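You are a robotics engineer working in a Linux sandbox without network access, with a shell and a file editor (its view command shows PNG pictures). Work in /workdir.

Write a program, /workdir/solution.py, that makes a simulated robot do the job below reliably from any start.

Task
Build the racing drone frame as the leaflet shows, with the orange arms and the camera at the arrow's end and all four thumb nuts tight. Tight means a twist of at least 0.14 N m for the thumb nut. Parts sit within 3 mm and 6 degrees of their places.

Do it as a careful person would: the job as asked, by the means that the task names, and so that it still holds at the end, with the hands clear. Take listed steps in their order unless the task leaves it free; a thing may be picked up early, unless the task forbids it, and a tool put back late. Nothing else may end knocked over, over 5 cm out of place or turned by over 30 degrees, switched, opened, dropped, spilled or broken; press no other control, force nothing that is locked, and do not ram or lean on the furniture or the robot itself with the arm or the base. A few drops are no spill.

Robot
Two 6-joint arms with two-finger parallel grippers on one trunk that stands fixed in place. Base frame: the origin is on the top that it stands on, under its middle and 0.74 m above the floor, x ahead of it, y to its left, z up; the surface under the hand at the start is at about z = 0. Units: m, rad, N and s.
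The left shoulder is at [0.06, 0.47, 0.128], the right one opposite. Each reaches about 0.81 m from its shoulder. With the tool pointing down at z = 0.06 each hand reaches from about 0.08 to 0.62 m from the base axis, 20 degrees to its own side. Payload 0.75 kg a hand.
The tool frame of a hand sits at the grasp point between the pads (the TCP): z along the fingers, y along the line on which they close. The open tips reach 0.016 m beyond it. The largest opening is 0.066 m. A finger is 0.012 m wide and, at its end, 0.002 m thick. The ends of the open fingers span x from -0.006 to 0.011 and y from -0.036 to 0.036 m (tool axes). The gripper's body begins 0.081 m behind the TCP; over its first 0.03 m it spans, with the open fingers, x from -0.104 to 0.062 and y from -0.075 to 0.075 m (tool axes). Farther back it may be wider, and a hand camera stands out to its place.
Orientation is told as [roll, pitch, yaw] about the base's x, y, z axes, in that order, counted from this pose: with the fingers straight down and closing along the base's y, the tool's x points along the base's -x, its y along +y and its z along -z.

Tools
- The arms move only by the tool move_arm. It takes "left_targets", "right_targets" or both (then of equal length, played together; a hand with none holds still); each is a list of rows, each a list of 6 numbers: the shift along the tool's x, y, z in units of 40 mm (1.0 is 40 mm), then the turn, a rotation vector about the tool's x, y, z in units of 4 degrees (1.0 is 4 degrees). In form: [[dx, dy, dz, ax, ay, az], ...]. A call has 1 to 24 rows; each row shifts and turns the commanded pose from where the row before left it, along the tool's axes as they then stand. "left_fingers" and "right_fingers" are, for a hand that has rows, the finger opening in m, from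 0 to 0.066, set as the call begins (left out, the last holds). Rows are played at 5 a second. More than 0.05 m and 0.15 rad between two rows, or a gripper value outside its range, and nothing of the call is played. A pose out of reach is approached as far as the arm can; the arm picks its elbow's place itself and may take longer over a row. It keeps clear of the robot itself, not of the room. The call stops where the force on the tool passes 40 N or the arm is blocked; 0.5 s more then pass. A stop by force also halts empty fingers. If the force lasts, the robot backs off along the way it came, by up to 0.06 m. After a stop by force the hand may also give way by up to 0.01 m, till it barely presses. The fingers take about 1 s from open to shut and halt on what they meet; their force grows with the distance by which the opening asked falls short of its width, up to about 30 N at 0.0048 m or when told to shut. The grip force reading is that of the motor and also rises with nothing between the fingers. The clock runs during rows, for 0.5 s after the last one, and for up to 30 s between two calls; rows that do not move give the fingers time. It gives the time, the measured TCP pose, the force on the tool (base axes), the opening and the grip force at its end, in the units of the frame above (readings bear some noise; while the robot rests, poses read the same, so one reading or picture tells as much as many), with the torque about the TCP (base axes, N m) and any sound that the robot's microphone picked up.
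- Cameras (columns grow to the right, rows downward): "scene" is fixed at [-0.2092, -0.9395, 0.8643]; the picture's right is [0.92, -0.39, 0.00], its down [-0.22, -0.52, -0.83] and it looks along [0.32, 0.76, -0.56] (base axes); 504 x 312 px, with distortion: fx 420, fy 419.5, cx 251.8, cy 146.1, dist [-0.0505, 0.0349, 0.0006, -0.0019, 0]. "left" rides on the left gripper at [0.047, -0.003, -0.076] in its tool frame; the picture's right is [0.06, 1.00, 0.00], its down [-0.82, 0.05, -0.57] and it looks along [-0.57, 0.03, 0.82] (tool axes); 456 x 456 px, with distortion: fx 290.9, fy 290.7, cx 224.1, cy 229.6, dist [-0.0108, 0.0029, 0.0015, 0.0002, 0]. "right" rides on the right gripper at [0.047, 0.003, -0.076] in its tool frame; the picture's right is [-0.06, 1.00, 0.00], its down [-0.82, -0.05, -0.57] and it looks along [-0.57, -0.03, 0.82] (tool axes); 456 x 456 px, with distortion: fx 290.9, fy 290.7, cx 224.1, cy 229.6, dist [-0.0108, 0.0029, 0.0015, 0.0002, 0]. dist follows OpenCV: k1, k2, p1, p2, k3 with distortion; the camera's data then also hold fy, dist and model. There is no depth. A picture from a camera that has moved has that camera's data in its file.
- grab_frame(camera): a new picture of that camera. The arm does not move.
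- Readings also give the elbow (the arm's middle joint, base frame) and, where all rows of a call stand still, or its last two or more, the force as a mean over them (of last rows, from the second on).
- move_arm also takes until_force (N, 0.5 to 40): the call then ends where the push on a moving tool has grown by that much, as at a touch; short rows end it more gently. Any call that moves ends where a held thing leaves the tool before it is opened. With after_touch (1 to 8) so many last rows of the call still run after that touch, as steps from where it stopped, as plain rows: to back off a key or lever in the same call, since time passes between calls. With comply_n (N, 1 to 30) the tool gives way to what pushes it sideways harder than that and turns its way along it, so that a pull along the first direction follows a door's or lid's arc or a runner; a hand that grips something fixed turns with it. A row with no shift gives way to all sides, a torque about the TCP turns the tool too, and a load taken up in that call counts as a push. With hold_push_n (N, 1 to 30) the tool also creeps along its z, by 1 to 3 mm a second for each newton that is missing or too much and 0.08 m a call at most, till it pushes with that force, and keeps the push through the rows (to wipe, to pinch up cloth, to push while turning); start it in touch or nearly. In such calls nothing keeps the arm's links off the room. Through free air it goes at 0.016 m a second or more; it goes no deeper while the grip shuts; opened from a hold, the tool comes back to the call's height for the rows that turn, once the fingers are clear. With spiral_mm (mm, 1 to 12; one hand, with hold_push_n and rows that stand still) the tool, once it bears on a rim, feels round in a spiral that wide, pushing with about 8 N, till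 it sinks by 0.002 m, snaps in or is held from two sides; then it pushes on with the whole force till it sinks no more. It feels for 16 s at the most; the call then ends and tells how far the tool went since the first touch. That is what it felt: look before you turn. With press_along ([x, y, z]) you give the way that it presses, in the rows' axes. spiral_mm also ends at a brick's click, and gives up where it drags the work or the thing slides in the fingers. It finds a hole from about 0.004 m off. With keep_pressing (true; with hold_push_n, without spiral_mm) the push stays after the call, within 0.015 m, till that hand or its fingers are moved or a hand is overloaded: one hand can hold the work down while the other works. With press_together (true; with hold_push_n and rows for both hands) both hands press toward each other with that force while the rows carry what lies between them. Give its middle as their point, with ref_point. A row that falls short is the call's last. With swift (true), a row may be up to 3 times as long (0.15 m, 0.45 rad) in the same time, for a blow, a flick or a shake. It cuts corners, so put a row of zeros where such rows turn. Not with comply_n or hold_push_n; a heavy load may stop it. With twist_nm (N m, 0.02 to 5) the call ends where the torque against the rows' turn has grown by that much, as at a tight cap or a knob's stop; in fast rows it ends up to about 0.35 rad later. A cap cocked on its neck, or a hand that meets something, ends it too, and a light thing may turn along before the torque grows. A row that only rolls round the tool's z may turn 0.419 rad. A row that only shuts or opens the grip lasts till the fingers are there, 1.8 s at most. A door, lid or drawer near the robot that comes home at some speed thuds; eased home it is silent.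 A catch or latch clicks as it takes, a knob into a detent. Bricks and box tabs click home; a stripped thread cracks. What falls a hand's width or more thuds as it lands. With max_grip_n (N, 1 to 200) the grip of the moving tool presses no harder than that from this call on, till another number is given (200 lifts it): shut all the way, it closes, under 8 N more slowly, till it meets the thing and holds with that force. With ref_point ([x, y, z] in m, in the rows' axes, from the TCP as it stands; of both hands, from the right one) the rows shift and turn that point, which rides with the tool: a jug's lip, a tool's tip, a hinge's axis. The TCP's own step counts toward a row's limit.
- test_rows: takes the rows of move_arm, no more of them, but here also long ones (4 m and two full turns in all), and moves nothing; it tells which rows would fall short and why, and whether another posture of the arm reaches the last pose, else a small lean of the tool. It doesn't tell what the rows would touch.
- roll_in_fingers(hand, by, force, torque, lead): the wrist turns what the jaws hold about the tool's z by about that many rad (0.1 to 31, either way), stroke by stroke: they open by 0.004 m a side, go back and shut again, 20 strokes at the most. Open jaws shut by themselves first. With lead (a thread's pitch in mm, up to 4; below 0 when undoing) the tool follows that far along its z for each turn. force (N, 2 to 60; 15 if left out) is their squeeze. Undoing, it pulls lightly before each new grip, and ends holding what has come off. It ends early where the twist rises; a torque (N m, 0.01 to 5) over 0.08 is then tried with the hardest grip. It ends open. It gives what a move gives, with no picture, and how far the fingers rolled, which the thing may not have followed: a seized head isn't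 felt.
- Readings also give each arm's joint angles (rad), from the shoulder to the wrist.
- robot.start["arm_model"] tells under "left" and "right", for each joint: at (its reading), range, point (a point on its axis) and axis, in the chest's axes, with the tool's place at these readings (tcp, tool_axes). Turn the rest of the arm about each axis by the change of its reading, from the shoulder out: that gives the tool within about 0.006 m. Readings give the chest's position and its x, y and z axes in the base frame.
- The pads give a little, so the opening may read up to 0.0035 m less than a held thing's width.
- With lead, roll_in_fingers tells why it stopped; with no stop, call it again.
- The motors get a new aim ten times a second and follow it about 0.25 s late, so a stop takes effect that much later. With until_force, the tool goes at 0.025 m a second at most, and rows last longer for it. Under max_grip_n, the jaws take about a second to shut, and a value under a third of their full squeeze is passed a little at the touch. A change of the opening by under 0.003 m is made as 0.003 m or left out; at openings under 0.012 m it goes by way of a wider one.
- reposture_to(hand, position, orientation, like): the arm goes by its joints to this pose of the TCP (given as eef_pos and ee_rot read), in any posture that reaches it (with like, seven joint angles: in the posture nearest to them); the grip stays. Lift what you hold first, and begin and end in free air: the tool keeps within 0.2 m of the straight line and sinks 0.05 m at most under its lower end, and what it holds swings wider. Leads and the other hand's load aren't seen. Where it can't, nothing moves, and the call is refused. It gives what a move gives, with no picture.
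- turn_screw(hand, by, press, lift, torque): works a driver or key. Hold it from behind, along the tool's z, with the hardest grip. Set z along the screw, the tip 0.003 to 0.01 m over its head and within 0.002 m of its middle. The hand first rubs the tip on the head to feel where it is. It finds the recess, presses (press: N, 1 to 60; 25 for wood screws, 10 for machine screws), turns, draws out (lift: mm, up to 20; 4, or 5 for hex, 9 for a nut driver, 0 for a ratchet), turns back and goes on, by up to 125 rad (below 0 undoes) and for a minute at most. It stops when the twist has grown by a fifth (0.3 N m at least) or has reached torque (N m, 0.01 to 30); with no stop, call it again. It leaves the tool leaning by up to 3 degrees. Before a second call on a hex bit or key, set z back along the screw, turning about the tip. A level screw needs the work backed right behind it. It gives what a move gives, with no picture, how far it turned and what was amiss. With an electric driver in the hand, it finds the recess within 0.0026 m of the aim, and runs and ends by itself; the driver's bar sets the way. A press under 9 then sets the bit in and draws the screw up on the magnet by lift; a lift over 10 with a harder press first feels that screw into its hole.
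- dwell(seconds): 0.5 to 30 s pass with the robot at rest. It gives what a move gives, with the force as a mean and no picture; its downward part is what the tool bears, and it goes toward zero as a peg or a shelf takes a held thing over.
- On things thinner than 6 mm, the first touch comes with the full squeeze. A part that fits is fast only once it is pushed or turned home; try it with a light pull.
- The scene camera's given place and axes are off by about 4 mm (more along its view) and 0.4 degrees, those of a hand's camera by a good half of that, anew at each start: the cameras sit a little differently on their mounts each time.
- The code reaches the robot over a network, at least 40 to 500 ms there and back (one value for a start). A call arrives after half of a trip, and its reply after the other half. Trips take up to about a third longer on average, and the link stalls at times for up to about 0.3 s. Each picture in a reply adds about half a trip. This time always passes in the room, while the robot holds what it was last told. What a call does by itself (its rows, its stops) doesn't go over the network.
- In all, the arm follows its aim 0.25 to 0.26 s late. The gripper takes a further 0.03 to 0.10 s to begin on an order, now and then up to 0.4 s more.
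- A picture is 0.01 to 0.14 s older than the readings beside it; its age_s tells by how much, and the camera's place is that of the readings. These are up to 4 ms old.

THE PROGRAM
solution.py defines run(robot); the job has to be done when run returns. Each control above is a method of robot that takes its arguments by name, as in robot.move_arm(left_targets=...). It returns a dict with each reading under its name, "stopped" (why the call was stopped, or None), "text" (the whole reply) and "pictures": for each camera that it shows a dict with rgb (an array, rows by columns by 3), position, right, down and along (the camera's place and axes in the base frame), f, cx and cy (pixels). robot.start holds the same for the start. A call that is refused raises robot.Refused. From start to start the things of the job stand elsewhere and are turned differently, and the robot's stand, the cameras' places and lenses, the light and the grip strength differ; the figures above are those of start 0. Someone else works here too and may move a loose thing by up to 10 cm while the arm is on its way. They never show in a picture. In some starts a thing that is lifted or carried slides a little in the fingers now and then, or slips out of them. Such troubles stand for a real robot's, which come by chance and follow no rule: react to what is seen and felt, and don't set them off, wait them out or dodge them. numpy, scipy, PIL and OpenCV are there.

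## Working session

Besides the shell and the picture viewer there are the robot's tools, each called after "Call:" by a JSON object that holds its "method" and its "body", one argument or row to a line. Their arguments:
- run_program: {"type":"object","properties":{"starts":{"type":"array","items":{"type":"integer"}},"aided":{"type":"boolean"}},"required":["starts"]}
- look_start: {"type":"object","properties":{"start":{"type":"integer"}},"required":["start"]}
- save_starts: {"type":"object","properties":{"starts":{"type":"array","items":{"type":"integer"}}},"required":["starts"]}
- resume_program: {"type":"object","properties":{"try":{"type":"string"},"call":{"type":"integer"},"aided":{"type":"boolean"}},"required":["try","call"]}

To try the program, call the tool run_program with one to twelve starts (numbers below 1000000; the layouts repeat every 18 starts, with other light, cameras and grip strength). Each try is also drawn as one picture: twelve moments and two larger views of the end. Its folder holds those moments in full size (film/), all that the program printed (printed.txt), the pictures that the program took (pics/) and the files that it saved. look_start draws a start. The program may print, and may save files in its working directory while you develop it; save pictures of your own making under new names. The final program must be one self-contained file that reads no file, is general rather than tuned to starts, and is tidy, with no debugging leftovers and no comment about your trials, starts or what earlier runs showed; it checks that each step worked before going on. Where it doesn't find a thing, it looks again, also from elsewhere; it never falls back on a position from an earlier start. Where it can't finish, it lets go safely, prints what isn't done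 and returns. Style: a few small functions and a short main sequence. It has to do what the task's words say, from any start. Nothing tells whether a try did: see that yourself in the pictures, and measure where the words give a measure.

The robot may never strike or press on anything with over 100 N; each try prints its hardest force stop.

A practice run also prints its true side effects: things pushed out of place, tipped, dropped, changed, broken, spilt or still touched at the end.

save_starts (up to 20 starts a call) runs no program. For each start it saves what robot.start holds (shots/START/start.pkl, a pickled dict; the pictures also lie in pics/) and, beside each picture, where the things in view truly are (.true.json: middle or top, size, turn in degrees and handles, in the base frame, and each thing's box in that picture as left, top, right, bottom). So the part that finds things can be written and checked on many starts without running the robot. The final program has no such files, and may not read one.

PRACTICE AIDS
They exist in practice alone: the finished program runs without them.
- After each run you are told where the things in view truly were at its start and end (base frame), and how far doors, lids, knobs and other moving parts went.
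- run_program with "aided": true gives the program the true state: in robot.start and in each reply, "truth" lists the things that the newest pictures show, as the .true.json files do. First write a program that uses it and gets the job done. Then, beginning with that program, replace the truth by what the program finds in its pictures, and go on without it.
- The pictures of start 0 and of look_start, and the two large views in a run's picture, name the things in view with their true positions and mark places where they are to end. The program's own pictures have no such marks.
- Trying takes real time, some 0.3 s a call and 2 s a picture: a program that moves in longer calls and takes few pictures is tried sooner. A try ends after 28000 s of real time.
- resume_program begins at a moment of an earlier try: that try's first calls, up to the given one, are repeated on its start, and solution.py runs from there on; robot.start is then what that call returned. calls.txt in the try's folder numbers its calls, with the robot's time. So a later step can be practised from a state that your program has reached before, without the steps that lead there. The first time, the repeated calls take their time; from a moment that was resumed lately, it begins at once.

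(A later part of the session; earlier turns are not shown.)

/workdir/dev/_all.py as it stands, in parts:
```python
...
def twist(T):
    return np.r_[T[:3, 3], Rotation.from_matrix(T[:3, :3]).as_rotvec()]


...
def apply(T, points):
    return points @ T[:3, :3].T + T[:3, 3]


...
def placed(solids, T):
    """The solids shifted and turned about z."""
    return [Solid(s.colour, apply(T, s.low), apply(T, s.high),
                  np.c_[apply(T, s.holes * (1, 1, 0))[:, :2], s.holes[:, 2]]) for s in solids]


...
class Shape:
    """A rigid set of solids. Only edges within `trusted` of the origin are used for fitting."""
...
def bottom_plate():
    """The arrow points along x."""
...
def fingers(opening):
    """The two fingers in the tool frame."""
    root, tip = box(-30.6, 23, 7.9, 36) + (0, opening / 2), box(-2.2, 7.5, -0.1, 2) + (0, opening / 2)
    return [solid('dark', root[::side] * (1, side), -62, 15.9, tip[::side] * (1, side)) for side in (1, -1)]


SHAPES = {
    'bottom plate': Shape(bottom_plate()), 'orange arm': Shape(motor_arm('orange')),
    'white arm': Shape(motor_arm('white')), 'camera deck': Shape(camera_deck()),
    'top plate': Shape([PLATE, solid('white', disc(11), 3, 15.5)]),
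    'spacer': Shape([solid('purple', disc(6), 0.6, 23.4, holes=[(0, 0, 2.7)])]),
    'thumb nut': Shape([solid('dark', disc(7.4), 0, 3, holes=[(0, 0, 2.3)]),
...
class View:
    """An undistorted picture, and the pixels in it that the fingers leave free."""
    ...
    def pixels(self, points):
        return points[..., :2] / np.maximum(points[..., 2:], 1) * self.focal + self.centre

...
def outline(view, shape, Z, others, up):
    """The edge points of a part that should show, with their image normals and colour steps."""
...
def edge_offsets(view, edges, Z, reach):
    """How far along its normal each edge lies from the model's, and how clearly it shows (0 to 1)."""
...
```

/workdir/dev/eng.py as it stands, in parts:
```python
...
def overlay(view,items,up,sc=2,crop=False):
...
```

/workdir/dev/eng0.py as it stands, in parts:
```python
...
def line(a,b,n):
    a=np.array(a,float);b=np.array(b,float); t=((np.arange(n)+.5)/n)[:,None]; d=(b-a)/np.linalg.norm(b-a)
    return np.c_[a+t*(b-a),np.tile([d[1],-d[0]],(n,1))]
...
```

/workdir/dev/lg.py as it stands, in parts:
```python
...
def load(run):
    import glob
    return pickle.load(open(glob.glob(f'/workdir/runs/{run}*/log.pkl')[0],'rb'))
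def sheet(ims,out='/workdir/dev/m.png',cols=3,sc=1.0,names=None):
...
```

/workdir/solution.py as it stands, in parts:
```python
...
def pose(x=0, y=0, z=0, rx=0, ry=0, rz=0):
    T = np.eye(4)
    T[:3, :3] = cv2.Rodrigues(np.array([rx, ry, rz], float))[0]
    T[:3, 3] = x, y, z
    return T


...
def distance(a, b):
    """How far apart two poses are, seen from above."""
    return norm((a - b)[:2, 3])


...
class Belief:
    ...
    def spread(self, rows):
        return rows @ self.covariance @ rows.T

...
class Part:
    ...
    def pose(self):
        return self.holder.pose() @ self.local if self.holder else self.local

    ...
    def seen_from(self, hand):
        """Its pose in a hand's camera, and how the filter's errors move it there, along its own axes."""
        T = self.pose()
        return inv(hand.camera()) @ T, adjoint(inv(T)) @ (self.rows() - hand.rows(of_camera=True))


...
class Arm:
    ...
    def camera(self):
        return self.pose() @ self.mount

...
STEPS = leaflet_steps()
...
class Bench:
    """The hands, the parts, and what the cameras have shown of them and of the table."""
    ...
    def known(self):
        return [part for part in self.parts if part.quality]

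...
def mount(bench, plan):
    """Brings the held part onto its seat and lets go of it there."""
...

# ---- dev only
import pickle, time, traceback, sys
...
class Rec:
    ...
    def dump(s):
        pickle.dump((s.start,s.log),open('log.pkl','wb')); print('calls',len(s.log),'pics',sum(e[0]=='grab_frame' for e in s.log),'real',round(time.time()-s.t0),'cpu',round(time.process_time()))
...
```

```bash
cd /workdir; grep -v settle runs/019_start109/events.txt | cut -c1-190 | sed -n 1,175p
```

```text
   3 scan left (357.0 466.4 238.2|-0.75 -2.80 0.02) lost: [bottom plate#0 orange arm#1 orange arm#2 white arm#4 camera deck#5 spacer#6 spacer#7 spacer#8 spacer#9 top plate#10 thumb nut#11 th
   5 scan left (382.3 272.9 255.4|-1.41 -2.55 -0.22) lost: [orange arm#2 camera deck#5 spacer#6 spacer#7 spacer#8 spacer#9 top plate#10 thumb nut#11 thumb nut#12 thumb nut#13 thumb nut#14]
   7 scan left (358.1 180.6 250.8|0.01 -2.88 -0.02) lost: [orange arm#2 camera deck#5 spacer#6 spacer#7 spacer#8 spacer#9 top plate#10 thumb nut#11 thumb nut#12 thumb nut#13 thumb nut#14]
  10 scan left (180.0 60.9 253.7|2.59 -1.49 0.37) lost: [camera deck#5 spacer#9 thumb nut#11 thumb nut#12 thumb nut#13 thumb nut#14]
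  13 scan left (197.4 240.9 252.1|1.45 -2.52 0.20) lost: [camera deck#5 spacer#9 thumb nut#11 thumb nut#12 thumb nut#13 thumb nut#14]
  16 scan right (360.3 -481.4 247.9|0.70 -2.80 0.09) lost: [camera deck#5 spacer#9 thumb nut#12 thumb nut#13 thumb nut#14]
  18 scan right (380.0 -263.2 247.7|1.48 -2.53 0.21) lost: [spacer#9]
  20 scan right (357.2 -179.1 252.6|0.00 -2.89 0.01) lost: [spacer#9]
  23 scan right (179.4 -61.5 250.9|-2.60 -1.50 -0.36) lost: []
  26 scan right (198.2 -241.2 253.8|-1.45 -2.51 -0.21) lost: []
  26 > place_plate 
  26 < choose_site = (220.0 15.0 0.0|0.00 0.00 0.00)
  26 > park  [spacer#6 spacer#8 top plate#10]
  26 > pick  plan(spacer#6 right at (204.5 -30.6 -0.0|-0.00 0.00 -0.11) grasp (0.0 0.0 27.0|0.00 3.14 0.00) goal (270.0 -125.0 0.0|0.00 0.00 0.00))
  28      see r spacer#6 0.789 moved 0.0 -0.3 3.6|-1 -4 73
  30      see r spacer#6 0.836 moved -0.4 -0.9 0.3|-2 -1 -169
  38      see r spacer#6 0.790 moved -1.1 0.1 3.1|5 -34 1
  38 > put  right spacer#6 (270.0 -125.0 0.0|0.00 0.00 0.00)
  40      see r spacer#6 0.929 moved -0.1 0.0 0.3|-2 -5 -2
  44 < lower spacer#6 (270.0 -125.0 0.0|0.00 0.00 0.00) = False
  44 > let_go  right spacer#6 None (270.0 -125.0 0.0|0.00 0.00 0.00) [2.4  2.4  0.2  0.   0.   0.04]
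  47      see r spacer#6 0.805 moved 0.7 1.1 1.6|5 -5 2
  47 > park  [spacer#8 top plate#10]
  47 > pick  plan(spacer#8 right at (143.8 -55.2 0.2|0.00 0.00 -0.24) grasp (0.0 0.0 27.0|0.00 3.14 0.00) goal (245.0 -75.0 0.0|0.00 0.00 0.00))
  49      see r spacer#8 0.892 moved 1.3 -1.4 0.6|-1 -1 1
  51      see r spacer#8 0.752 moved -0.3 0.1 0.8|1 1 2
  57      see r spacer#8 0.567 moved 0.0 -0.0 0.8|-5 -17 -0
  57 > put  right spacer#8 (245.0 -75.0 0.0|0.00 0.00 0.00)
  59      see r spacer#8 0.899 moved -0.4 0.1 1.4|-3 -23 0
  63 < lower spacer#8 (245.0 -75.0 0.0|0.00 0.00 0.00) = False
  63 > let_go  right spacer#8 None (245.0 -75.0 0.0|0.00 0.00 0.00) [2.4  2.4  0.2  0.   0.   0.04]
  66      see r spacer#8 0.882 moved 0.2 1.1 1.7|6 -4 -0
  66 > park  [top plate#10]
  66 > pick  plan(top plate#10 left at (118.1 76.1 -0.3|0.00 0.00 1.29) grasp (2.6 0.0 21.7|-0.00 -2.94 -0.00) goal (270.0 425.0 0.0|0.00 0.00 0.00))
  69      see l top plate#10 0.982 moved 5.9 0.4 -5.1|4 -16 8
  71      see l top plate#10 0.941 moved 0.9 -0.3 1.1|-1 1 3
  77      see l top plate#10 0.966 moved 0.4 -0.0 -0.6|-1 6 0
  77 > put  left top plate#10 (270.0 425.0 0.0|0.00 0.00 0.00)
  79      see l top plate#10 0.991 moved 0.1 0.0 -0.0|1 0 0
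  81 < lower top plate#10 (270.0 425.0 0.0|0.00 0.00 0.00) = True
  81 > let_go  left top plate#10 None (270.0 425.0 0.0|0.00 0.00 0.00) [2.4  2.4  0.2  0.   0.   0.04]
  84      see l top plate#10 0.945 moved 1.1 -2.2 -3.1|-3 -7 2
  84 > pick  plan(bottom plate#0 left at (335.3 48.3 0.3|-0.00 -0.00 0.29) grasp (32.0 32.0 40.0|1.20 2.90 -0.00) goal (220.0 15.0 0.0|0.00 0.00 0.00))
  86      see l bottom plate#0 0.952 moved -0.4 1.0 0.6|4 4 2
  88      see l bottom plate#0 0.914 moved 0.3 -0.1 0.7|-1 0 -0
  96      see l bottom plate#0 0.833 moved -0.1 0.0 -0.1|-0 -5 1
  96 > put  left bottom plate#0 (220.0 15.0 0.0|0.00 0.00 0.00)
  98      see l bottom plate#0 0.906 moved 0.0 -0.0 -0.0|1 -1 0
 100 < lower bottom plate#0 (220.0 15.0 0.0|0.00 0.00 0.00) = True
 100 > let_go  left bottom plate#0 None (220.0 15.0 0.0|0.00 0.00 0.00) [2.4  2.4  0.2  0.   0.   0.04]
 103      see l bottom plate#0 0.929 moved -0.5 -0.2 -2.4|4 -1 -6
 103 > fit_part  orange arm (32.0 32.0 4.0|0.00 0.00 0.79)
 103 > pick  plan(orange arm#1 left at (231.7 296.5 1.1|-0.03 -0.04 -1.30) grasp (29.0 0.0 17.5|0.00 3.14 0.00) goal (251.8 46.6 4.0|0.00 -0.00 0.78))
 105      see l orange arm#1 0.980 moved -1.9 0.6 1.3|4 -2 5
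 105      SURPRISE white arm#4
 107      see l orange arm#1 0.920 moved -0.8 0.4 1.3|-0 -1 1
 112      see l orange arm#1 0.808 moved -0.8 -0.1 -2.2|3 13 7
 112 > mount  plan(orange arm#1 left at (231.6 295.2 25.1|-0.02 -0.04 -1.30) grasp (29.0 0.0 17.5|0.00 3.14 0.00) goal (251.9 46.5 4.0|0.00 -0.00 0.78))
 114      see l bottom plate#0 0.959 moved -1.1 0.6 -1.2|1 3 2
 114      see l orange arm#1 0.759 moved 0.2 0.0 -0.6|3 -11 -0
 114 > thread_on  left orange arm#1 (32.0 32.0 4.0|-0.00 0.00 0.79)
 116      see l bottom plate#0 0.911 moved 0.0 -0.0 -0.0|-1 0 -2
 116      see l orange arm#1 0.786 moved 0.0 0.0 0.0|0 1 -0
 119      see l bottom plate#0 0.875 moved 0.7 0.0 0.2|2 -1 1
 119      see l orange arm#1 0.766 moved 0.0 0.0 -0.0|-0 0 -0
 127      see l bottom plate#0 0.863 moved 0.4 -0.4 0.5|-3 -1 -4
 127      see l orange arm#1 0.763 moved 0.0 0.0 0.0|-0 0 -0
 127 < thread_on left orange arm#1 (32.0 32.0 4.0|-0.00 0.00 0.79) = True
 127 > press_home  left orange arm#1 (32.0 32.0 4.0|-0.00 0.00 0.79)
 129      see l bottom plate#0 0.817 moved 0.2 0.8 0.4|2 -1 -4
 129      see l orange arm#1 0.803 moved 0.0 0.0 -0.0|0 -1 -0
 131 < lower orange arm#1 (252.3 46.8 3.7|0.00 0.00 0.77) = True
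 131 > let_go  left orange arm#1 bottom plate#0 (32.0 32.0 4.0|-0.00 0.00 0.79) [1.   0.6  1.   0.02 0.03 0.03]
 134      see l bottom plate#0 0.901 moved -0.8 -0.6 -1.5|-2 2 -1
 134      see l orange arm#1 0.953 moved -0.3 -0.4 0.2|4 -15 -7
 134 > fit_part  orange arm (32.0 -32.0 4.0|0.00 0.00 -0.79)
 134 > park  [orange arm#2]
 134 > pick  plan(orange arm#2 left at (133.7 236.0 0.9|0.04 -0.03 1.83) grasp (32.0 0.0 17.5|-3.14 0.00 0.00) goal (220.0 200.0 1.0|0.03 -0.03 1.57))
 136      see l orange arm#2 0.980 moved 3.2 -0.5 -1.0|-2 -23 2
 138      see l orange arm#2 0.932 moved 1.8 -0.7 0.0|-0 -4 2
 143      see l orange arm#2 0.828 moved 0.7 0.2 -0.8|6 9 -3
 143 > put  left orange arm#2 (220.0 200.0 1.0|0.03 -0.03 1.57)
 145      see l orange arm#2 0.844 moved 0.2 -0.0 0.2|-6 -5 0
 147 < lower orange arm#2 (220.0 200.0 1.0|0.03 -0.03 1.57) = True
 147 > let_go  left orange arm#2 None (220.0 200.0 1.0|0.03 -0.03 1.57) [2.4  2.4  0.2  0.   0.   0.04]
 150      see l orange arm#2 0.933 moved -1.2 -0.2 -2.0|-1 -19 6
 150      SURPRISE white arm#4
 150 > pick  plan(orange arm#2 left at (220.1 199.2 0.7|0.03 -0.04 1.58) grasp (29.0 0.0 17.5|0.00 3.14 0.00) goal (251.4 -17.4 3.8|-0.00 0.00 -0.80))
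 153      see l orange arm#2 0.968 moved 0.6 0.4 0.4|-3 -3 -2
 155      see l orange arm#2 0.902 moved 0.9 -0.1 0.9|-1 -1 1
 160      see l orange arm#2 0.820 moved 1.1 0.2 -1.4|16 -9 -5
 160 > mount  plan(orange arm#2 left at (220.7 202.0 26.6|0.04 -0.03 1.57) grasp (29.0 0.0 17.5|0.00 3.14 0.00) goal (251.4 -17.5 3.7|-0.00 0.00 -0.80))
 162      see l bottom plate#0 0.952 moved -0.1 -1.4 -1.3|-2 -1 -5
 162      see l orange arm#2 0.783 moved -0.1 -0.1 -1.0|-12 6 2
 162 > thread_on  left orange arm#2 (32.0 -32.0 4.0|-0.00 -0.00 -0.79)
 164      see l bottom plate#0 0.889 moved 0.2 -0.2 0.3|-1 2 4
 164      see l orange arm#2 0.803 moved -0.0 -0.0 0.2|-1 5 0
 167      see l bottom plate#0 0.902 moved 0.3 -0.5 0.2|-1 -0 -0
 167      see l orange arm#2 0.796 moved -0.0 -0.0 0.1|0 2 0
 172      see l bottom plate#0 0.829 moved 0.3 -0.6 0.1|-1 -4 3
 172      see l orange arm#2 0.801 moved -0.0 -0.0 0.1|-0 2 0
 172 < thread_on left orange arm#2 (32.0 -32.0 4.0|-0.00 -0.00 -0.79) = True
 172 > press_home  left orange arm#2 (32.0 -32.0 4.0|-0.00 -0.00 -0.79)
 174      see l bottom plate#0 0.837 moved 0.5 -0.6 0.8|-3 0 15
 174      see l orange arm#2 0.771 moved -0.0 -0.0 -0.0|-0 -0 0
 177 < lower orange arm#2 (252.0 -19.9 4.3|-0.00 -0.00 -0.78) = True
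 177 > let_go  left orange arm#2 bottom plate#0 (32.0 -32.0 4.0|-0.00 -0.00 -0.79) [1.   0.6  1.   0.02 0.03 0.03]
 180      see l bottom plate#0 0.906 moved -0.2 -0.7 -0.8|-1 2 -1
 180      see l orange arm#2 0.945 moved 0.0 -0.5 0.3|-7 -14 1
 180 > fit_part  white arm (-32.0 -32.0 4.0|-0.00 -0.00 -2.36)
 180 > pick  plan(white arm#4 left at (341.3 300.6 0.8|-0.07 -0.03 -1.86) grasp (29.0 0.0 17.5|0.00 3.14 0.00) goal (188.1 -20.6 4.3|0.00 -0.00 -2.35))
 182      see l white arm#4 0.964 moved -0.0 3.3 1.7|14 -7 0
 184      see l white arm#4 0.873 moved -0.4 0.1 0.4|8 -4 1
 191      see l white arm#4 0.816 moved -0.7 -0.4 -1.0|4 -2 16
 191 > mount  plan(white arm#4 left at (342.7 302.0 28.1|-0.06 -0.06 -1.85) grasp (29.0 0.0 17.5|0.00 3.14 0.00) goal (188.1 -20.6 4.3|0.00 -0.00 -2.35))
 193      see l bottom plate#0 0.936 moved -2.1 0.3 -1.3|-0 4 -2
 193      see l white arm#4 0.737 moved -0.2 0.0 -0.4|-2 16 -3
 193 > thread_on  left white arm#4 (-32.0 -32.0 4.0|0.00 -0.00 -2.36)
 195      see l bottom plate#0 0.983 moved 0.1 0.3 -0.1|2 -1 -1
 195      see l white arm#4 0.717 moved -0.0 0.0 -0.0|-0 1 -0
 198      see l bottom plate#0 0.962 moved 0.1 -0.7 0.2|-2 -1 -0
 198      see l white arm#4 0.729 moved -0.0 0.0 -0.0|0 0 -0
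 204      see l bottom plate#0 0.870 moved 0.5 0.2 -0.0|-0 -2 -2
 204      see l white arm#4 0.729 moved -0.0 0.0 0.0|0 0 -1
 204 < thread_on left white arm#4 (-32.0 -32.0 4.0|0.00 -0.00 -2.36) = True
 204 > press_home  left white arm#4 (-32.0 -32.0 4.0|0.00 -0.00 -2.36)
 206      see l bottom plate#0 0.967 moved 0.1 0.7 1.8|4 -1 2
 206      see l white arm#4 0.739 moved -0.0 0.0 -0.0|0 0 -0
 208 < lower white arm#4 (188.2 -21.0 4.3|0.00 -0.00 -2.36) = True
 208 > let_go  left white arm#4 bottom plate#0 (-32.0 -32.0 4.0|0.00 -0.00 -2.36) [1.   0.6  1.   0.02 0.03 0.03]
 211      see l bottom plate#0 0.968 moved -0.4 -0.7 -0.3|-2 -1 -3
 211      see l white arm#4 0.775 moved -0.1 0.4 -1.6|6 -5 -5
 211 > fit_part  white arm (-32.0 32.0 4.0|0.00 0.00 2.36)
 211 > pick  plan(white arm#3 left at (411.2 297.2 0.9|0.03 -0.03 1.57) grasp (29.0 0.0 17.5|0.00 3.14 0.00) goal (188.2 43.0 4.1|-0.00 0.00 2.36))
 214      see l white arm#3 0.965 moved 0.1 -2.8 2.5|-6 -11 5
 216      see l white arm#3 0.883 moved 1.1 -0.0 0.6|1 -7 1
 221      see l white arm#3 0.807 moved 1.3 0.0 -1.4|17 -8 9
 221 > mount  plan(white arm#3 left at (413.9 295.6 23.7|0.06 -0.03 1.60) grasp (29.0 0.0 17.5|0.00 3.14 0.00) goal (188.5 42.9 4.1|-0.00 0.00 2.36))
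 224      see l bottom plate#0 0.876 moved -3.1 2.1 -3.1|5 9 3
 224      see l white arm#3 0.708 moved -0.1 -0.1 -0.1|-13 21 -2
 224 > thread_on  left white arm#3 (-32.0 32.0 4.0|0.00 0.00 2.36)
 226      see l bottom plate#0 0.978 moved 0.9 0.3 0.0|0 -3 -2
 226      see l white arm#3 0.704 moved 0.0 -0.0 -0.1|-0 -1 -0
 229      see l bottom plate#0 0.925 moved -0.5 0.5 -0.1|-0 1 -0
 229      see l white arm#3 0.727 moved 0.0 -0.0 -0.0|-0 -0 -0
 233      see l bottom plate#0 0.877 moved 0.0 0.6 -0.4|2 -1 -0
 233      see l white arm#3 0.725 moved 0.0 0.0 -0.0|-0 -0 -0
 233 < thread_on left white arm#3 (-32.0 32.0 4.0|0.00 0.00 2.36) = True
 233 > press_home  left white arm#3 (-32.0 32.0 4.0|0.00 0.00 2.36)
 235      see l bottom plate#0 0.936 moved 0.8 -0.2 2.0|-6 -2 1
 235      see l white arm#3 0.717 moved -0.0 0.0 -0.0|-0 -0 -0
 237 < lower white arm#3 (189.5 44.3 4.1|-0.00 0.00 2.35) = True
 237 > let_go  left white arm#3 bottom plate#0 (-32.0 32.0 4.0|0.00 0.00 2.36) [1.   0.6  1.   0.02 0.03 0.03]
 240      see l bottom plate#0 0.913 moved -0.3 -0.4 0.1|-2 -0 -1
 240      see l white arm#3 0.770 moved 0.5 0.4 -2.9|-5 -9 -1
 240 ! fit_part the white arm is not down on its seat
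 240 > free_hands 
 242 > fit_part  white arm (-32.0 32.0 4.0|0.00 0.00 2.36)
 242 > park  [white arm#3]
 242 > pick  plan(white arm#3 left at (189.1 44.2 2.1|0.00 -0.01 2.35) grasp (29.0 0.0 17.5|0.00 3.14 0.00) goal (220.0 175.0 1.0|0.01 -0.04 0.79))
 244      see l white arm#3 0.762 moved 0.6 0.3 0.3|1 -2 -1
 246      see l white arm#3 0.753 moved -0.2 -0.6 0.6|3 4 3
 253      see l white arm#3 0.702 moved 0.3 -0.2 -0.6|8 -3 10
 253 > put  left white arm#3 (220.0 175.0 1.0|0.01 -0.04 0.79)
 256      see l white arm#3 0.766 moved -0.0 0.0 0.2|-0 5 -1
 258 < lower white arm#3 (220.0 175.0 1.0|0.01 -0.04 0.79) = True
 258 > let_go  left white arm#3 None (220.0 175.0 1.0|0.01 -0.04 0.79) [2.4  2.4  0.2  0.   0.   0.04]
 261      see l white arm#3 0.917 moved 0.4 -0.6 -2.2|8 -25 0
 261 > pick  plan(white arm#3 left at (218.9 170.0 1.0|0.02 -0.04 0.80) grasp (29.0 0.0 17.5|0.00 3.14 0.00) goal (189.8 44.7 4.2|-0.00 0.00 2.35))
 263      see l white arm#3 0.961 moved -1.0 0.2 0.1|-1 -7 -3
 265      see l white arm#3 0.913 moved 2.2 0.5 0.5|2 -4 2
 271      see l white arm#3 0.771 moved 1.0 -0.1 -0.8|-5 18 4
 271 > mount  plan(white arm#3 left at (218.0 169.7 25.4|0.00 -0.03 0.80) grasp (29.0 0.0 17.5|0.00 3.14 0.00) goal (189.9 44.6 4.2|-0.00 0.00 2.35))
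 274      see l bottom plate#0 0.801 moved -5.1 -3.2 -1.9|-8 12 8
 274      see l white arm#3 0.715 moved 0.1 0.0 -0.0|1 -0 -0
```

```bash
cd /workdir; for s in 112 113 117; do echo == $s; grep -v "settle\|scan" runs/019_start$s/events.txt | grep -B3 "! \|STOP" | cut -c1-150 | head -70; done
```

```text
== 112
 192 > let_go  left camera deck#5 bottom plate#0 (0.0 -0.0 13.0|0.00 -0.00 0.00) [1.   0.6  1.   0.02 0.03 0.03]
 195      see l bottom plate#0 0.797 moved -0.3 0.0 -1.0|0 -1 1
 195      see l camera deck#5 0.953 moved -0.1 0.6 -2.0|-0 5 -0
 195 ! fit_part the camera deck is not down on its seat
--
 249 > let_go  left camera deck#5 bottom plate#0 (0.0 -0.0 13.0|0.00 0.00 0.00) [1.   0.6  1.   0.02 0.03 0.03]
 252      see l bottom plate#0 0.721 moved -1.1 -0.2 -0.3|0 3 -0
 252      see l camera deck#5 0.717 moved 0.6 0.6 -3.1|8 -9 -1
 252 ! fit_part the camera deck is not down on its seat
--
 302 > let_go  left camera deck#5 bottom plate#0 (0.0 -0.0 13.0|0.00 -0.00 -0.00) [1.   0.6  1.   0.02 0.03 0.03]
 305      see l bottom plate#0 0.662 moved -1.1 -0.0 0.4|3 6 -1
 305      see l camera deck#5 0.717 moved 0.7 0.2 -3.4|-0 -7 -0
 305 ! fit_part the camera deck is not down on its seat
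--
 357 > let_go  left camera deck#5 bottom plate#0 (0.0 0.0 13.0|-0.00 0.00 -0.00) [1.   0.6  1.   0.02 0.03 0.03]
 360      see l bottom plate#0 0.716 moved 0.3 -0.1 -1.8|2 -2 1
 360      see l camera deck#5 0.813 moved -0.8 -0.5 -3.5|-3 -3 -4
 360 ! fit_part the camera deck is not down on its seat
--
 408 > let_go  left camera deck#5 bottom plate#0 (-0.0 0.0 13.0|0.00 -0.00 0.00) [1.   0.6  1.   0.02 0.03 0.03]
 411      see l bottom plate#0 0.720 moved -0.3 0.1 -0.6|3 2 -0
 411      see l camera deck#5 0.806 moved -0.6 -0.4 -3.9|-4 6 -1
 411 ! fit_part the camera deck is not down on its seat
--
 457 > let_go  left camera deck#5 bottom plate#0 (-0.0 0.0 13.0|0.00 -0.00 -0.00) [1.   0.6  1.   0.02 0.03 0.03]
 460      see l bottom plate#0 0.720 moved -0.5 -0.2 -0.9|3 -1 -1
 460      see l camera deck#5 0.737 moved 0.2 -0.4 -3.6|-2 -8 3
 460 ! fit_part the camera deck is not down on its seat
--
 508      SURPRISE bottom plate#0
 508      see l bottom plate#0 0.680 moved -0.9 0.0 0.3|10 20 -2
 508      see l camera deck#5 0.693 moved 0.6 -0.2 -4.8|-5 -30 0
 508 ! fit_part the camera deck is not down on its seat
== 113
 156      SURPRISE white arm#3
 156      see l white arm#3 0.892 moved -6.8 0.2 -19.8|-2 37 -3
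 156 > mount  plan(white arm#3 left at (320.3 295.9 3.4|-0.01 -0.01 -1.46) grasp (29.0 0.0 17.5|0.00 3.14 0.00) goal (188.9 -18.9 4.6|0.00 -0.01 -2.36
 157 STOP stopped in row 1 (left hand): the held thing left the tool; the commanded pose is now the measured one
 157 ! mount stopped in row 1 (left hand): the held thing left the tool; the commanded pose is now the measured one
 157 ! fit_part stopped in row 1 (left hand): the held thing left the tool; the commanded pose is now the measured one
--
 249 > let_go  right camera deck#5 bottom plate#0 (0.0 0.0 13.0|0.00 -0.00 0.00) [1.   0.6  1.   0.02 0.03 0.03]
 252      see r bottom plate#0 0.792 moved 0.2 -0.3 -0.5|-0 1 -1
 252      see r camera deck#5 0.960 moved 0.2 -0.6 -1.6|-5 -7 -1
 252 ! fit_part the camera deck is not down on its seat
--
 301 > let_go  left camera deck#5 bottom plate#0 (0.0 -0.0 13.0|0.00 0.00 -0.00) [1.   0.6  1.   0.02 0.03 0.03]
 304      see l bottom plate#0 0.844 moved -0.9 0.2 -0.6|1 4 2
 304      see l camera deck#5 0.943 moved 0.6 0.5 -2.1|20 3 -2
 304 ! fit_part the camera deck is not down on its seat
--
 388 > let_go  right spacer#6 bottom plate#0 (32.0 32.0 16.0|0.00 0.00 1.19) [1.   0.6  1.   0.02 0.03 0.03]
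 391      see r bottom plate#0 0.733 moved 0.4 0.3 -0.2|0 2 6
 391      see r spacer#6 0.749 moved -0.6 -0.5 3.3|-4 -39 2
 391 ! fit_part the spacer is not down on its seat
--
 491      SURPRISE bottom plate#0
 491      see l bottom plate#0 0.666 moved 3.7 3.7 -0.2|-5 2 1
 491      see l spacer#6 0.796 moved -0.4 0.1 3.8|-10 -58 2
 491 ! fit_part the spacer is not down on its seat
--
 558 > let_go  left spacer#6 bottom plate#0 (32.0 32.0 16.0|-0.00 -0.00 0.79) [1.   0.6  1.   0.02 0.03 0.03]
 561      see l bottom plate#0 0.674 moved 0.7 -0.2 1.3|-4 -1 -5
 561      see l spacer#6 0.777 moved -0.5 -0.1 4.4|-0 -35 0
 561 ! fit_part the spacer is not down on its seat
--
 657 < lower spacer#9 (295.5 18.2 12.7|-0.01 0.01 -0.38) = False
 659      see r bottom plate#0 0.757 moved 1.4 -0.7 0.6|-1 -2 13
 659      see r spacer#9 0.447 moved -0.0 0.0 0.0|-0 -0 0
 659 ! press_home the spacer is not where it should be
 659 ! mount the spacer is not where it should be
 659 ! fit_part the spacer is not where it should be
--
 747 > let_go  right spacer#8 bottom plate#0 (32.0 -32.0 16.0|-0.00 -0.00 -0.79) [1.   0.6  1.   0.02 0.03 0.03]
 750      see r bottom plate#0 0.691 moved 0.1 -0.7 0.1|-2 -1 -2
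 750      see r spacer#8 0.982 moved 0.4 0.1 2.8|2 -8 -1
 750 ! fit_part the spacer is not down on its seat
--
 794 > let_go  left spacer#8 bottom plate#0 (32.0 -32.0 16.0|0.00 -0.00 -0.79) [1.   0.6  1.   0.02 0.03 0.03]
 797      see l bottom plate#0 0.620 moved -1.0 -0.1 -1.7|7 8 2
 797      see l spacer#8 0.849 moved -0.8 -0.1 3.7|11 -50 -2
 797 ! fit_part the spacer is not down on its seat
--
 842 < thread_on left spacer#8 (32.0 -32.0 16.0|0.00 -0.00 -0.79) = False
 842 > thread_on  left spacer#8 (32.0 -32.0 16.0|0.00 -0.00 -0.79)
 844      see l bottom plate#0 0.395 moved -0.0 0.0 0.0|-0 0 -0
 844 ! thread_on the bottom plate is not where it should be
 844 ! thread_on the bottom plate is not where it should be
 844 ! mount the bottom plate is not where it should be
 844 ! fit_part the bottom plate is not where it should be
--
 889 > let_go  left spacer#8 bottom plate#0 (32.0 -32.0 16.0|-0.00 -0.00 -0.79) [1.   0.6  1.   0.02 0.03 0.03]
 892      see l bottom plate#0 0.617 moved -0.2 0.8 -0.8|-1 -1 6
 892      see l spacer#8 0.821 moved -0.8 -0.2 2.6|9 -47 2
 892 ! fit_part the spacer is not down on its seat
--
 961      see l bottom plate#0 0.612 moved 2.1 -2.2 -1.6|-5 -9 4
 961      SURPRISE spacer#8
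 961      see l spacer#8 0.764 moved -1.3 -0.1 7.3|2 -66 -7
 961 ! fit_part the spacer is not down on its seat
--
1035 > let_go  left spacer#8 bottom plate#0 (32.0 -32.0 16.0|-0.00 0.00 -0.39) [1.   0.6  1.   0.02 0.03 0.03]
1038      see l bottom plate#0 0.750 moved 2.0 -1.0 -0.2|-3 -6 -0
1038      see l spacer#8 0.829 moved -1.0 -0.2 3.7|-0 -30 1
== 117
 168      SURPRISE white arm#3
 168      see l white arm#3 0.562 moved -6.1 -0.3 -23.3|10 96 19
 168 > mount  plan(white arm#3 left at (480.5 277.2 0.9|-0.04 0.04 1.93) grasp (29.0 0.0 17.5|0.00 3.14 0.00) goal (249.9 -17.3 4.2|-0.00 -0.00 -0.79)
 169 STOP stopped in row 1 (left hand): the held thing left the tool; the commanded pose is now the measured one
 169 ! mount stopped in row 1 (left hand): the held thing left the tool; the commanded pose is now the measured one
 169 ! fit_part stopped in row 1 (left hand): the held thing left the tool; the commanded pose is now the measured one
--
 286 > let_go  right spacer#9 bottom plate#0 (32.0 32.0 16.0|-0.00 0.00 0.39) [1.   0.6  1.   0.02 0.03 0.03]
 289      see r bottom plate#0 0.784 moved 0.5 0.4 0.0|1 -0 -4
 289      see r spacer#9 0.734 moved -0.5 0.3 3.9|-1 -33 -0
 289 ! fit_part the spacer is not down on its seat
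--
 362 > let_go  right spacer#7 bottom plate#0 (32.0 32.0 16.0|0.00 0.00 0.79) [1.   0.6  1.   0.02 0.03 0.03]
 365      see r bottom plate#0 0.615 moved 0.6 -0.8 1.2|1 5 4
 365      see r spacer#7 0.847 moved -0.8 0.2 2.4|4 -27 7
 365 ! fit_part the spacer is not down on its seat
--
 444      see r bottom plate#0 0.645 moved -0.3 0.9 0.3|-6 18 -6
 444      SURPRISE spacer#8
 444      see r spacer#8 0.855 moved -0.6 -0.1 7.9|6 -74 2
 444 ! fit_part the spacer is not down on its seat
--
 465 > pick  plan(spacer#7 left at (267.7 150.2 0.0|0.00 -0.00 -0.00) grasp (0.0 0.0 27.0|0.00 3.14 0.00) goal (157.5 -36.4 14.3|0.02 -0.00 -2.02))
 468      see l spacer#7 0.938 moved 1.1 -3.8 4.5|-11 -7 3
 470      see l spacer#7 0.889 moved -0.2 -0.0 1.3|2 -7 -10
 473 ! pick the fingers missed the spacer
 473 ! fit_part the fingers missed the spacer
--
 532      SURPRISE bottom plate#0
 532      see l bottom plate#0 0.679 moved 1.3 3.2 -0.5|-10 2 19
 532      see l spacer#9 0.822 moved -0.4 0.1 3.3|-16 -43 -3
 532 ! fit_part the spacer is not down on its seat
--
 538      SURPRISE spacer#9
 538      see r spacer#9 0.800 moved -10.0 0.5 12.4|29 166 -29
 540      see r spacer#9 0.737 moved -0.1 0.3 2.9|-15 -29 55
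 546 ! pick the fingers missed the spacer
 546 ! park the fingers missed the spacer
 546 ! fit_part the fingers missed the spacer
--
 601      see l bottom plate#0 0.602 moved -0.3 1.5 -1.1|9 2 8
 601      SURPRISE spacer#9
 601      see l spacer#9 0.587 moved -4.9 0.1 10.3|-5 39 -8
 602 STOP stopped in row 1 (left hand): the force on the tool passed its limit at 47 N (the readings are from after the stop); the commanded pose is n
 602 ! lower stopped in row 1 (left hand): the force on the tool passed its limit at 47 N (the readings are from after the stop); the commanded pose i
 602 ! press_home stopped in row 1 (left hand): the force on the tool passed its limit at 47 N (the readings are from after the stop); the commanded p
 602 ! mount stopped in row 1 (left hand): the force on the tool passed its limit at 47 N (the readings are from after the stop); the commanded pose i
 602 ! fit_part stopped in row 1 (left hand): the force on the tool passed its limit at 47 N (the readings are from after the stop); the commanded pos
```

```bash
cd /workdir/dev; export OMP_NUM_THREADS=1 OPENBLAS_NUM_THREADS=1; cat lg.py; cat > rp.py <<'EOF'
# exact replay of a run with its own code; dumps every measure call to meas.pkl
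import sys,pickle,numpy as np,os
run=sys.argv[1]; src=open(f'/workdir/runs/{run}/solution.py').read().split('# ---- dev only')[0]
exec(src)
st,L=pickle.load(open(f'/workdir/runs/{run}/log.pkl','rb'))
class Fake:
    class Refused(Exception): pass
    def __init__(s): s.start=st; s.i=0
    def __getattr__(s,name):
        def f(**k):
            n,k0,r=L[s.i]; s.i+=1; assert n==name,(s.i,n,name); return r
        return f
F=Fake(); M=[]; _m=Bench.measure
def tag(b,p): return ('frame',len(STEPS)+1-len(b.parts)) if p is b.frame else (p.kind,0)
def measure(b,hand,view,part,insist=False):
    if part.kind=='fingers': return _m(b,hand,view,part,insist)
    cam=hand.camera(); Z,rows=part.seen_from(hand)
    d=dict(i=F.i-1,side=hand.side,tag=tag(b,part),id=part.at.start,Z=Z,spread=b.belief.spread(rows),cam=cam,mount=hand.mount.copy(),opening=hand.opening,insist=insist,
      holder='hand' if part.holder in b.hands else 'frame' if part.holder else None,local=part.local.copy(),by=sys._getframe(2).f_code.co_name,
      others=[(tag(b,o),inv(cam)@o.pose()) for o in b.known() if o is not part and distance(o.pose(),part.pose())<200])
    d['match']=m=_m(b,hand,view,part,insist); d['Z1']=part.seen_from(hand)[0]; M.append(d); return m
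Bench.measure=measure
try: globals()['run'](F)
except Exception as e: print('ended',repr(e))
pickle.dump(M,open(f'/workdir/runs/{sys.argv[1]}/meas.pkl','wb')); print(F.i,len(L),len(M))
EOF
(python rp.py 019_start112 | tail -2 & python rp.py 019_start117 | tail -2; wait)
```

```text
import pickle,sys,numpy as np,cv2
sys.path.insert(0,'/workdir/dev')
from kin import *
np.set_printoptions(precision=4,suppress=True,linewidth=160)
def load(run):
    import glob
    return pickle.load(open(glob.glob(f'/workdir/runs/{run}*/log.pkl')[0],'rb'))
def sheet(ims,out='/workdir/dev/m.png',cols=3,sc=1.0,names=None):
    o=[]
    for i,im in enumerate(ims):
        im=np.ascontiguousarray(im[...,::-1]) if im.ndim==3 else cv2.cvtColor(im,cv2.COLOR_GRAY2BGR)
        im=cv2.resize(im,None,fx=sc,fy=sc,interpolation=cv2.INTER_CUBIC if sc>1 else cv2.INTER_AREA)
        cv2.putText(im,str(names[i] if names else i),(3,12),0,0.45,(0,255,255),1); o.append(im)
    h=max(i.shape[0] for i in o); w=max(i.shape[1] for i in o)
    o=[cv2.copyMakeBorder(i,0,h-i.shape[0],0,w-i.shape[1],0) for i in o]
    while len(o)%cols: o.append(np.zeros_like(o[0]))
    cv2.imwrite(out,np.vstack([np.hstack(o[i:i+cols]) for i in range(0,len(o),cols)]))Traceback (most recent call last):
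  File "/workdir/dev/rp.py", line 5, in <module>
    st,L=pickle.load(open(f'/workdir/runs/{run}/log.pkl','rb'))
                     ~~~~^^^^^^^^^^^^^^^^^^^^^^^^^^^^^^^^^^^^^
FileNotFoundError: [Errno 2] No such file or directory: '/workdir/runs/<function run at 0x7fc367911300>/log.pkl'
Traceback (most recent call last):
  File "/workdir/dev/rp.py", line 5, in <module>
    st,L=pickle.load(open(f'/workdir/runs/{run}/log.pkl','rb'))
                     ~~~~^^^^^^^^^^^^^^^^^^^^^^^^^^^^^^^^^^^^^
FileNotFoundError: [Errno 2] No such file or directory: '/workdir/runs/<function run at 0x7f398cf0d300>/log.pkl'
```

```bash
cd /workdir/dev; export OMP_NUM_THREADS=1 OPENBLAS_NUM_THREADS=1; sed -i "s#runs/{run}/log.pkl#runs/{sys.argv[1]}/log.pkl#" rp.py; time (python rp.py 019_start112 | tail -2 & python rp.py 019_start117 | tail -2; wait)
```

```text
Giving up: too many setbacks. Not done: fit a camera deck, fit a spacer, fit a spacer, fit a spacer, fit a spacer, fit a top plate, fit a thumb nut, fit a thumb nut, fit a thumb nut, fit a thumb nut, tighten a thumb nut, tighten a thumb nut, tighten a thumb nut, tighten a thumb nut.
511 511 624
Giving up: too many setbacks. Not done: fit a spacer, fit a spacer, fit a spacer, fit a spacer, fit a top plate, fit a thumb nut, fit a thumb nut, fit a thumb nut, fit a thumb nut, tighten a thumb nut, tighten a thumb nut, tighten a thumb nut, tighten a thumb nut.
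614 614 855
real	2m28.509s
user	4m12.151s
sys	0m8.211s
```

```bash
cd /workdir/dev; export OMP_NUM_THREADS=1 OPENBLAS_NUM_THREADS=1; cat > cs.py <<'EOF'
from eng import *
import functools
@functools.lru_cache(None)
def data(run): return pickle.load(open(f'/workdir/runs/{run}/log.pkl','rb'))[1],pickle.load(open(f'/workdir/runs/{run}/meas.pkl','rb'))
@functools.lru_cache(None)
def shape_of(tag):
    if tag[0]!='frame': return SHAPES[tag[0]]
    return Shape(bottom_plate()+[s for k,seat in STEPS[:tag[1]] for s in placed(SHAPES[k].solids,seat)],76 if tag[1] else np.inf)
def view_of(run,d):
    return View(data(run)[0][d['i']][2]['pictures'][d['side']],[(f,inv(d['mount'])) for f in fingers(d['opening'])])
def others_of(d): return [(shape_of(t),Z) for t,Z in d['others']]
def at(run,n): return [d for d in data(run)[1] if d['i']==n-1]
if __name__=='__main__':
    ims=[]
    for a in sys.argv[1:]:
        run,n=a.split(':'); D=at(run,int(n)); v=view_of(run,D[0]); D=[d for d in D if d['insist']][::-1]
        ims+=[cv2.resize(np.clip(v.rgb,0,255).astype(np.uint8),None,fx=3,fy=3,interpolation=cv2.INTER_CUBIC)[300:1100,250:1150],overlay(v,[(shape_of(d['tag']),d['Z1']) for d in D],D[0]['cam'][2,:3],sc=3)[300:1100,250:1150]]
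    sheet(ims,cols=2)
EOF
python cs.py 019_start117:289 019_start112:252
```

```text
(no output)
```

View /workdir/dev/m.png

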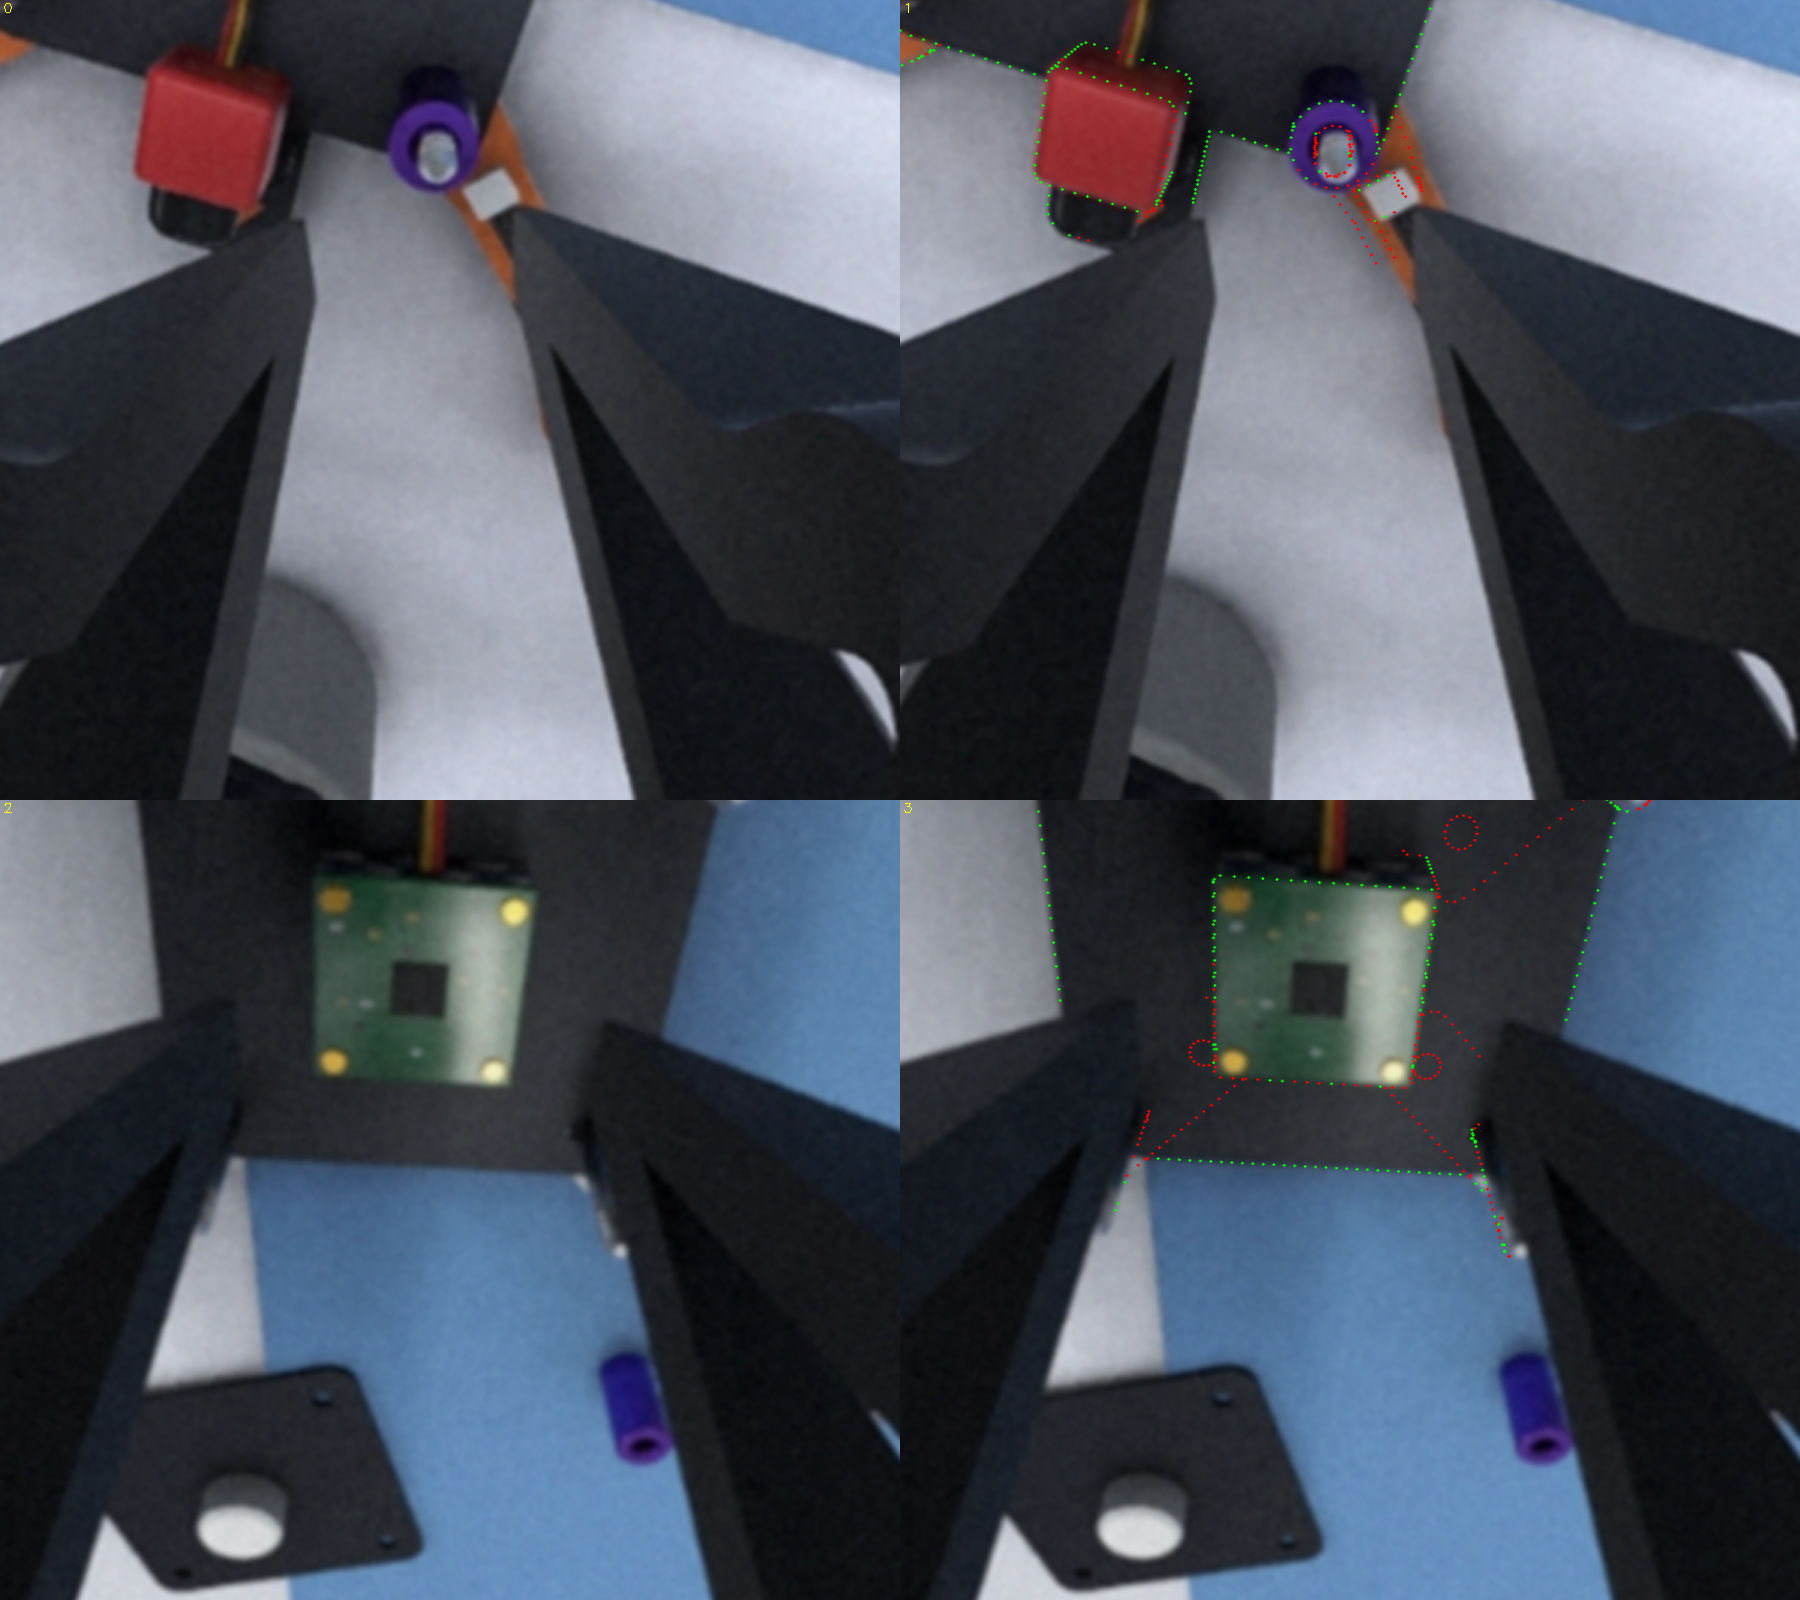

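```bash
cd /workdir/dev; export OMP_NUM_THREADS=1 OPENBLAS_NUM_THREADS=1; cat > c1.py <<'EOF'
from cs import *
run=sys.argv[1]; kind=sys.argv[2]; D=[d for d in data(run)[1] if d['tag'][0]==kind and d['insist'] and d['match']]
D=D[int(sys.argv[3]):][:12]; ims=[]
for d in D:
    v=view_of(run,d); sh=shape_of(d['tag']); u=v.pixels(apply(d['Z1'],sh.corners)); c=(u.min(0)+u.max(0))/2; h=max(np.ptp(u,axis=0))/2+6; sc=440/(2*h)
    A=np.array([[sc,0,220-c[0]*sc],[0,sc,220-c[1]*sc]]); im=cv2.warpAffine(np.clip(v.rgb*1.3,0,255).astype(np.uint8),A,(440,440),flags=cv2.INTER_CUBIC)
    e=outline(v,sh,d['Z1'],others_of(d),d['cam'][2,:3]); off,cl=edge_offsets(v,e,d['Z1'],2); p=v.pixels(apply(d['Z1'],e.points))
    for q,n,o,k in zip(p,e.normals,off,cl):
        a,b=(A@np.r_[q,1]),(A@np.r_[q+n*o,1]); cv2.line(im,tuple(a.astype(int)),tuple(b.astype(int)),(255,255,0),1); cv2.circle(im,tuple(a.astype(int)),1,(0,255,0) if k>.4 else (255,0,0),-1)
    ims.append(im); print(d['i']+1,d['by'],d['holder'],round(d['match'],2),twist(inv(d['Z'])@d['Z1']).round(2))
sheet(ims,cols=4)
EOF
python c1.py 019_start117 spacer 0
```

```text
239 pick None 0.65 [-0.03  0.49  0.88  0.    0.    0.26]
241 pick None 0.77 [-0.76  0.21  3.1  -0.    0.    0.12]
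249 pick hand 0.73 [-0.95  0.26  1.81 -0.   -0.04  0.  ]
251 mount hand 0.82 [-0.1   0.02  0.58  0.   -0.    0.  ]
253 thread_on hand 0.87 [-0.01 -0.03  0.06 -0.   -0.   -0.  ]
256 thread_on hand 0.93 [ 0.02 -0.02 -0.04 -0.    0.   -0.  ]
262 thread_on hand 0.81 [ 0.03 -0.01 -0.03  0.    0.   -0.  ]
264 press_home hand 0.84 [ 0.18 -0.04 -0.29  0.    0.    0.  ]
270 press_home hand 0.73 [-0.08 -0.01  0.48  0.   -0.    0.  ]
276 press_home hand 0.79 [-0.07  0.    0.43  0.   -0.    0.  ]
282 press_home hand 0.71 [-0.05 -0.    0.35  0.   -0.    0.  ]
289 let_go frame 0.73 [-0.48  0.26  3.87 -0.   -0.03 -0.  ]
```

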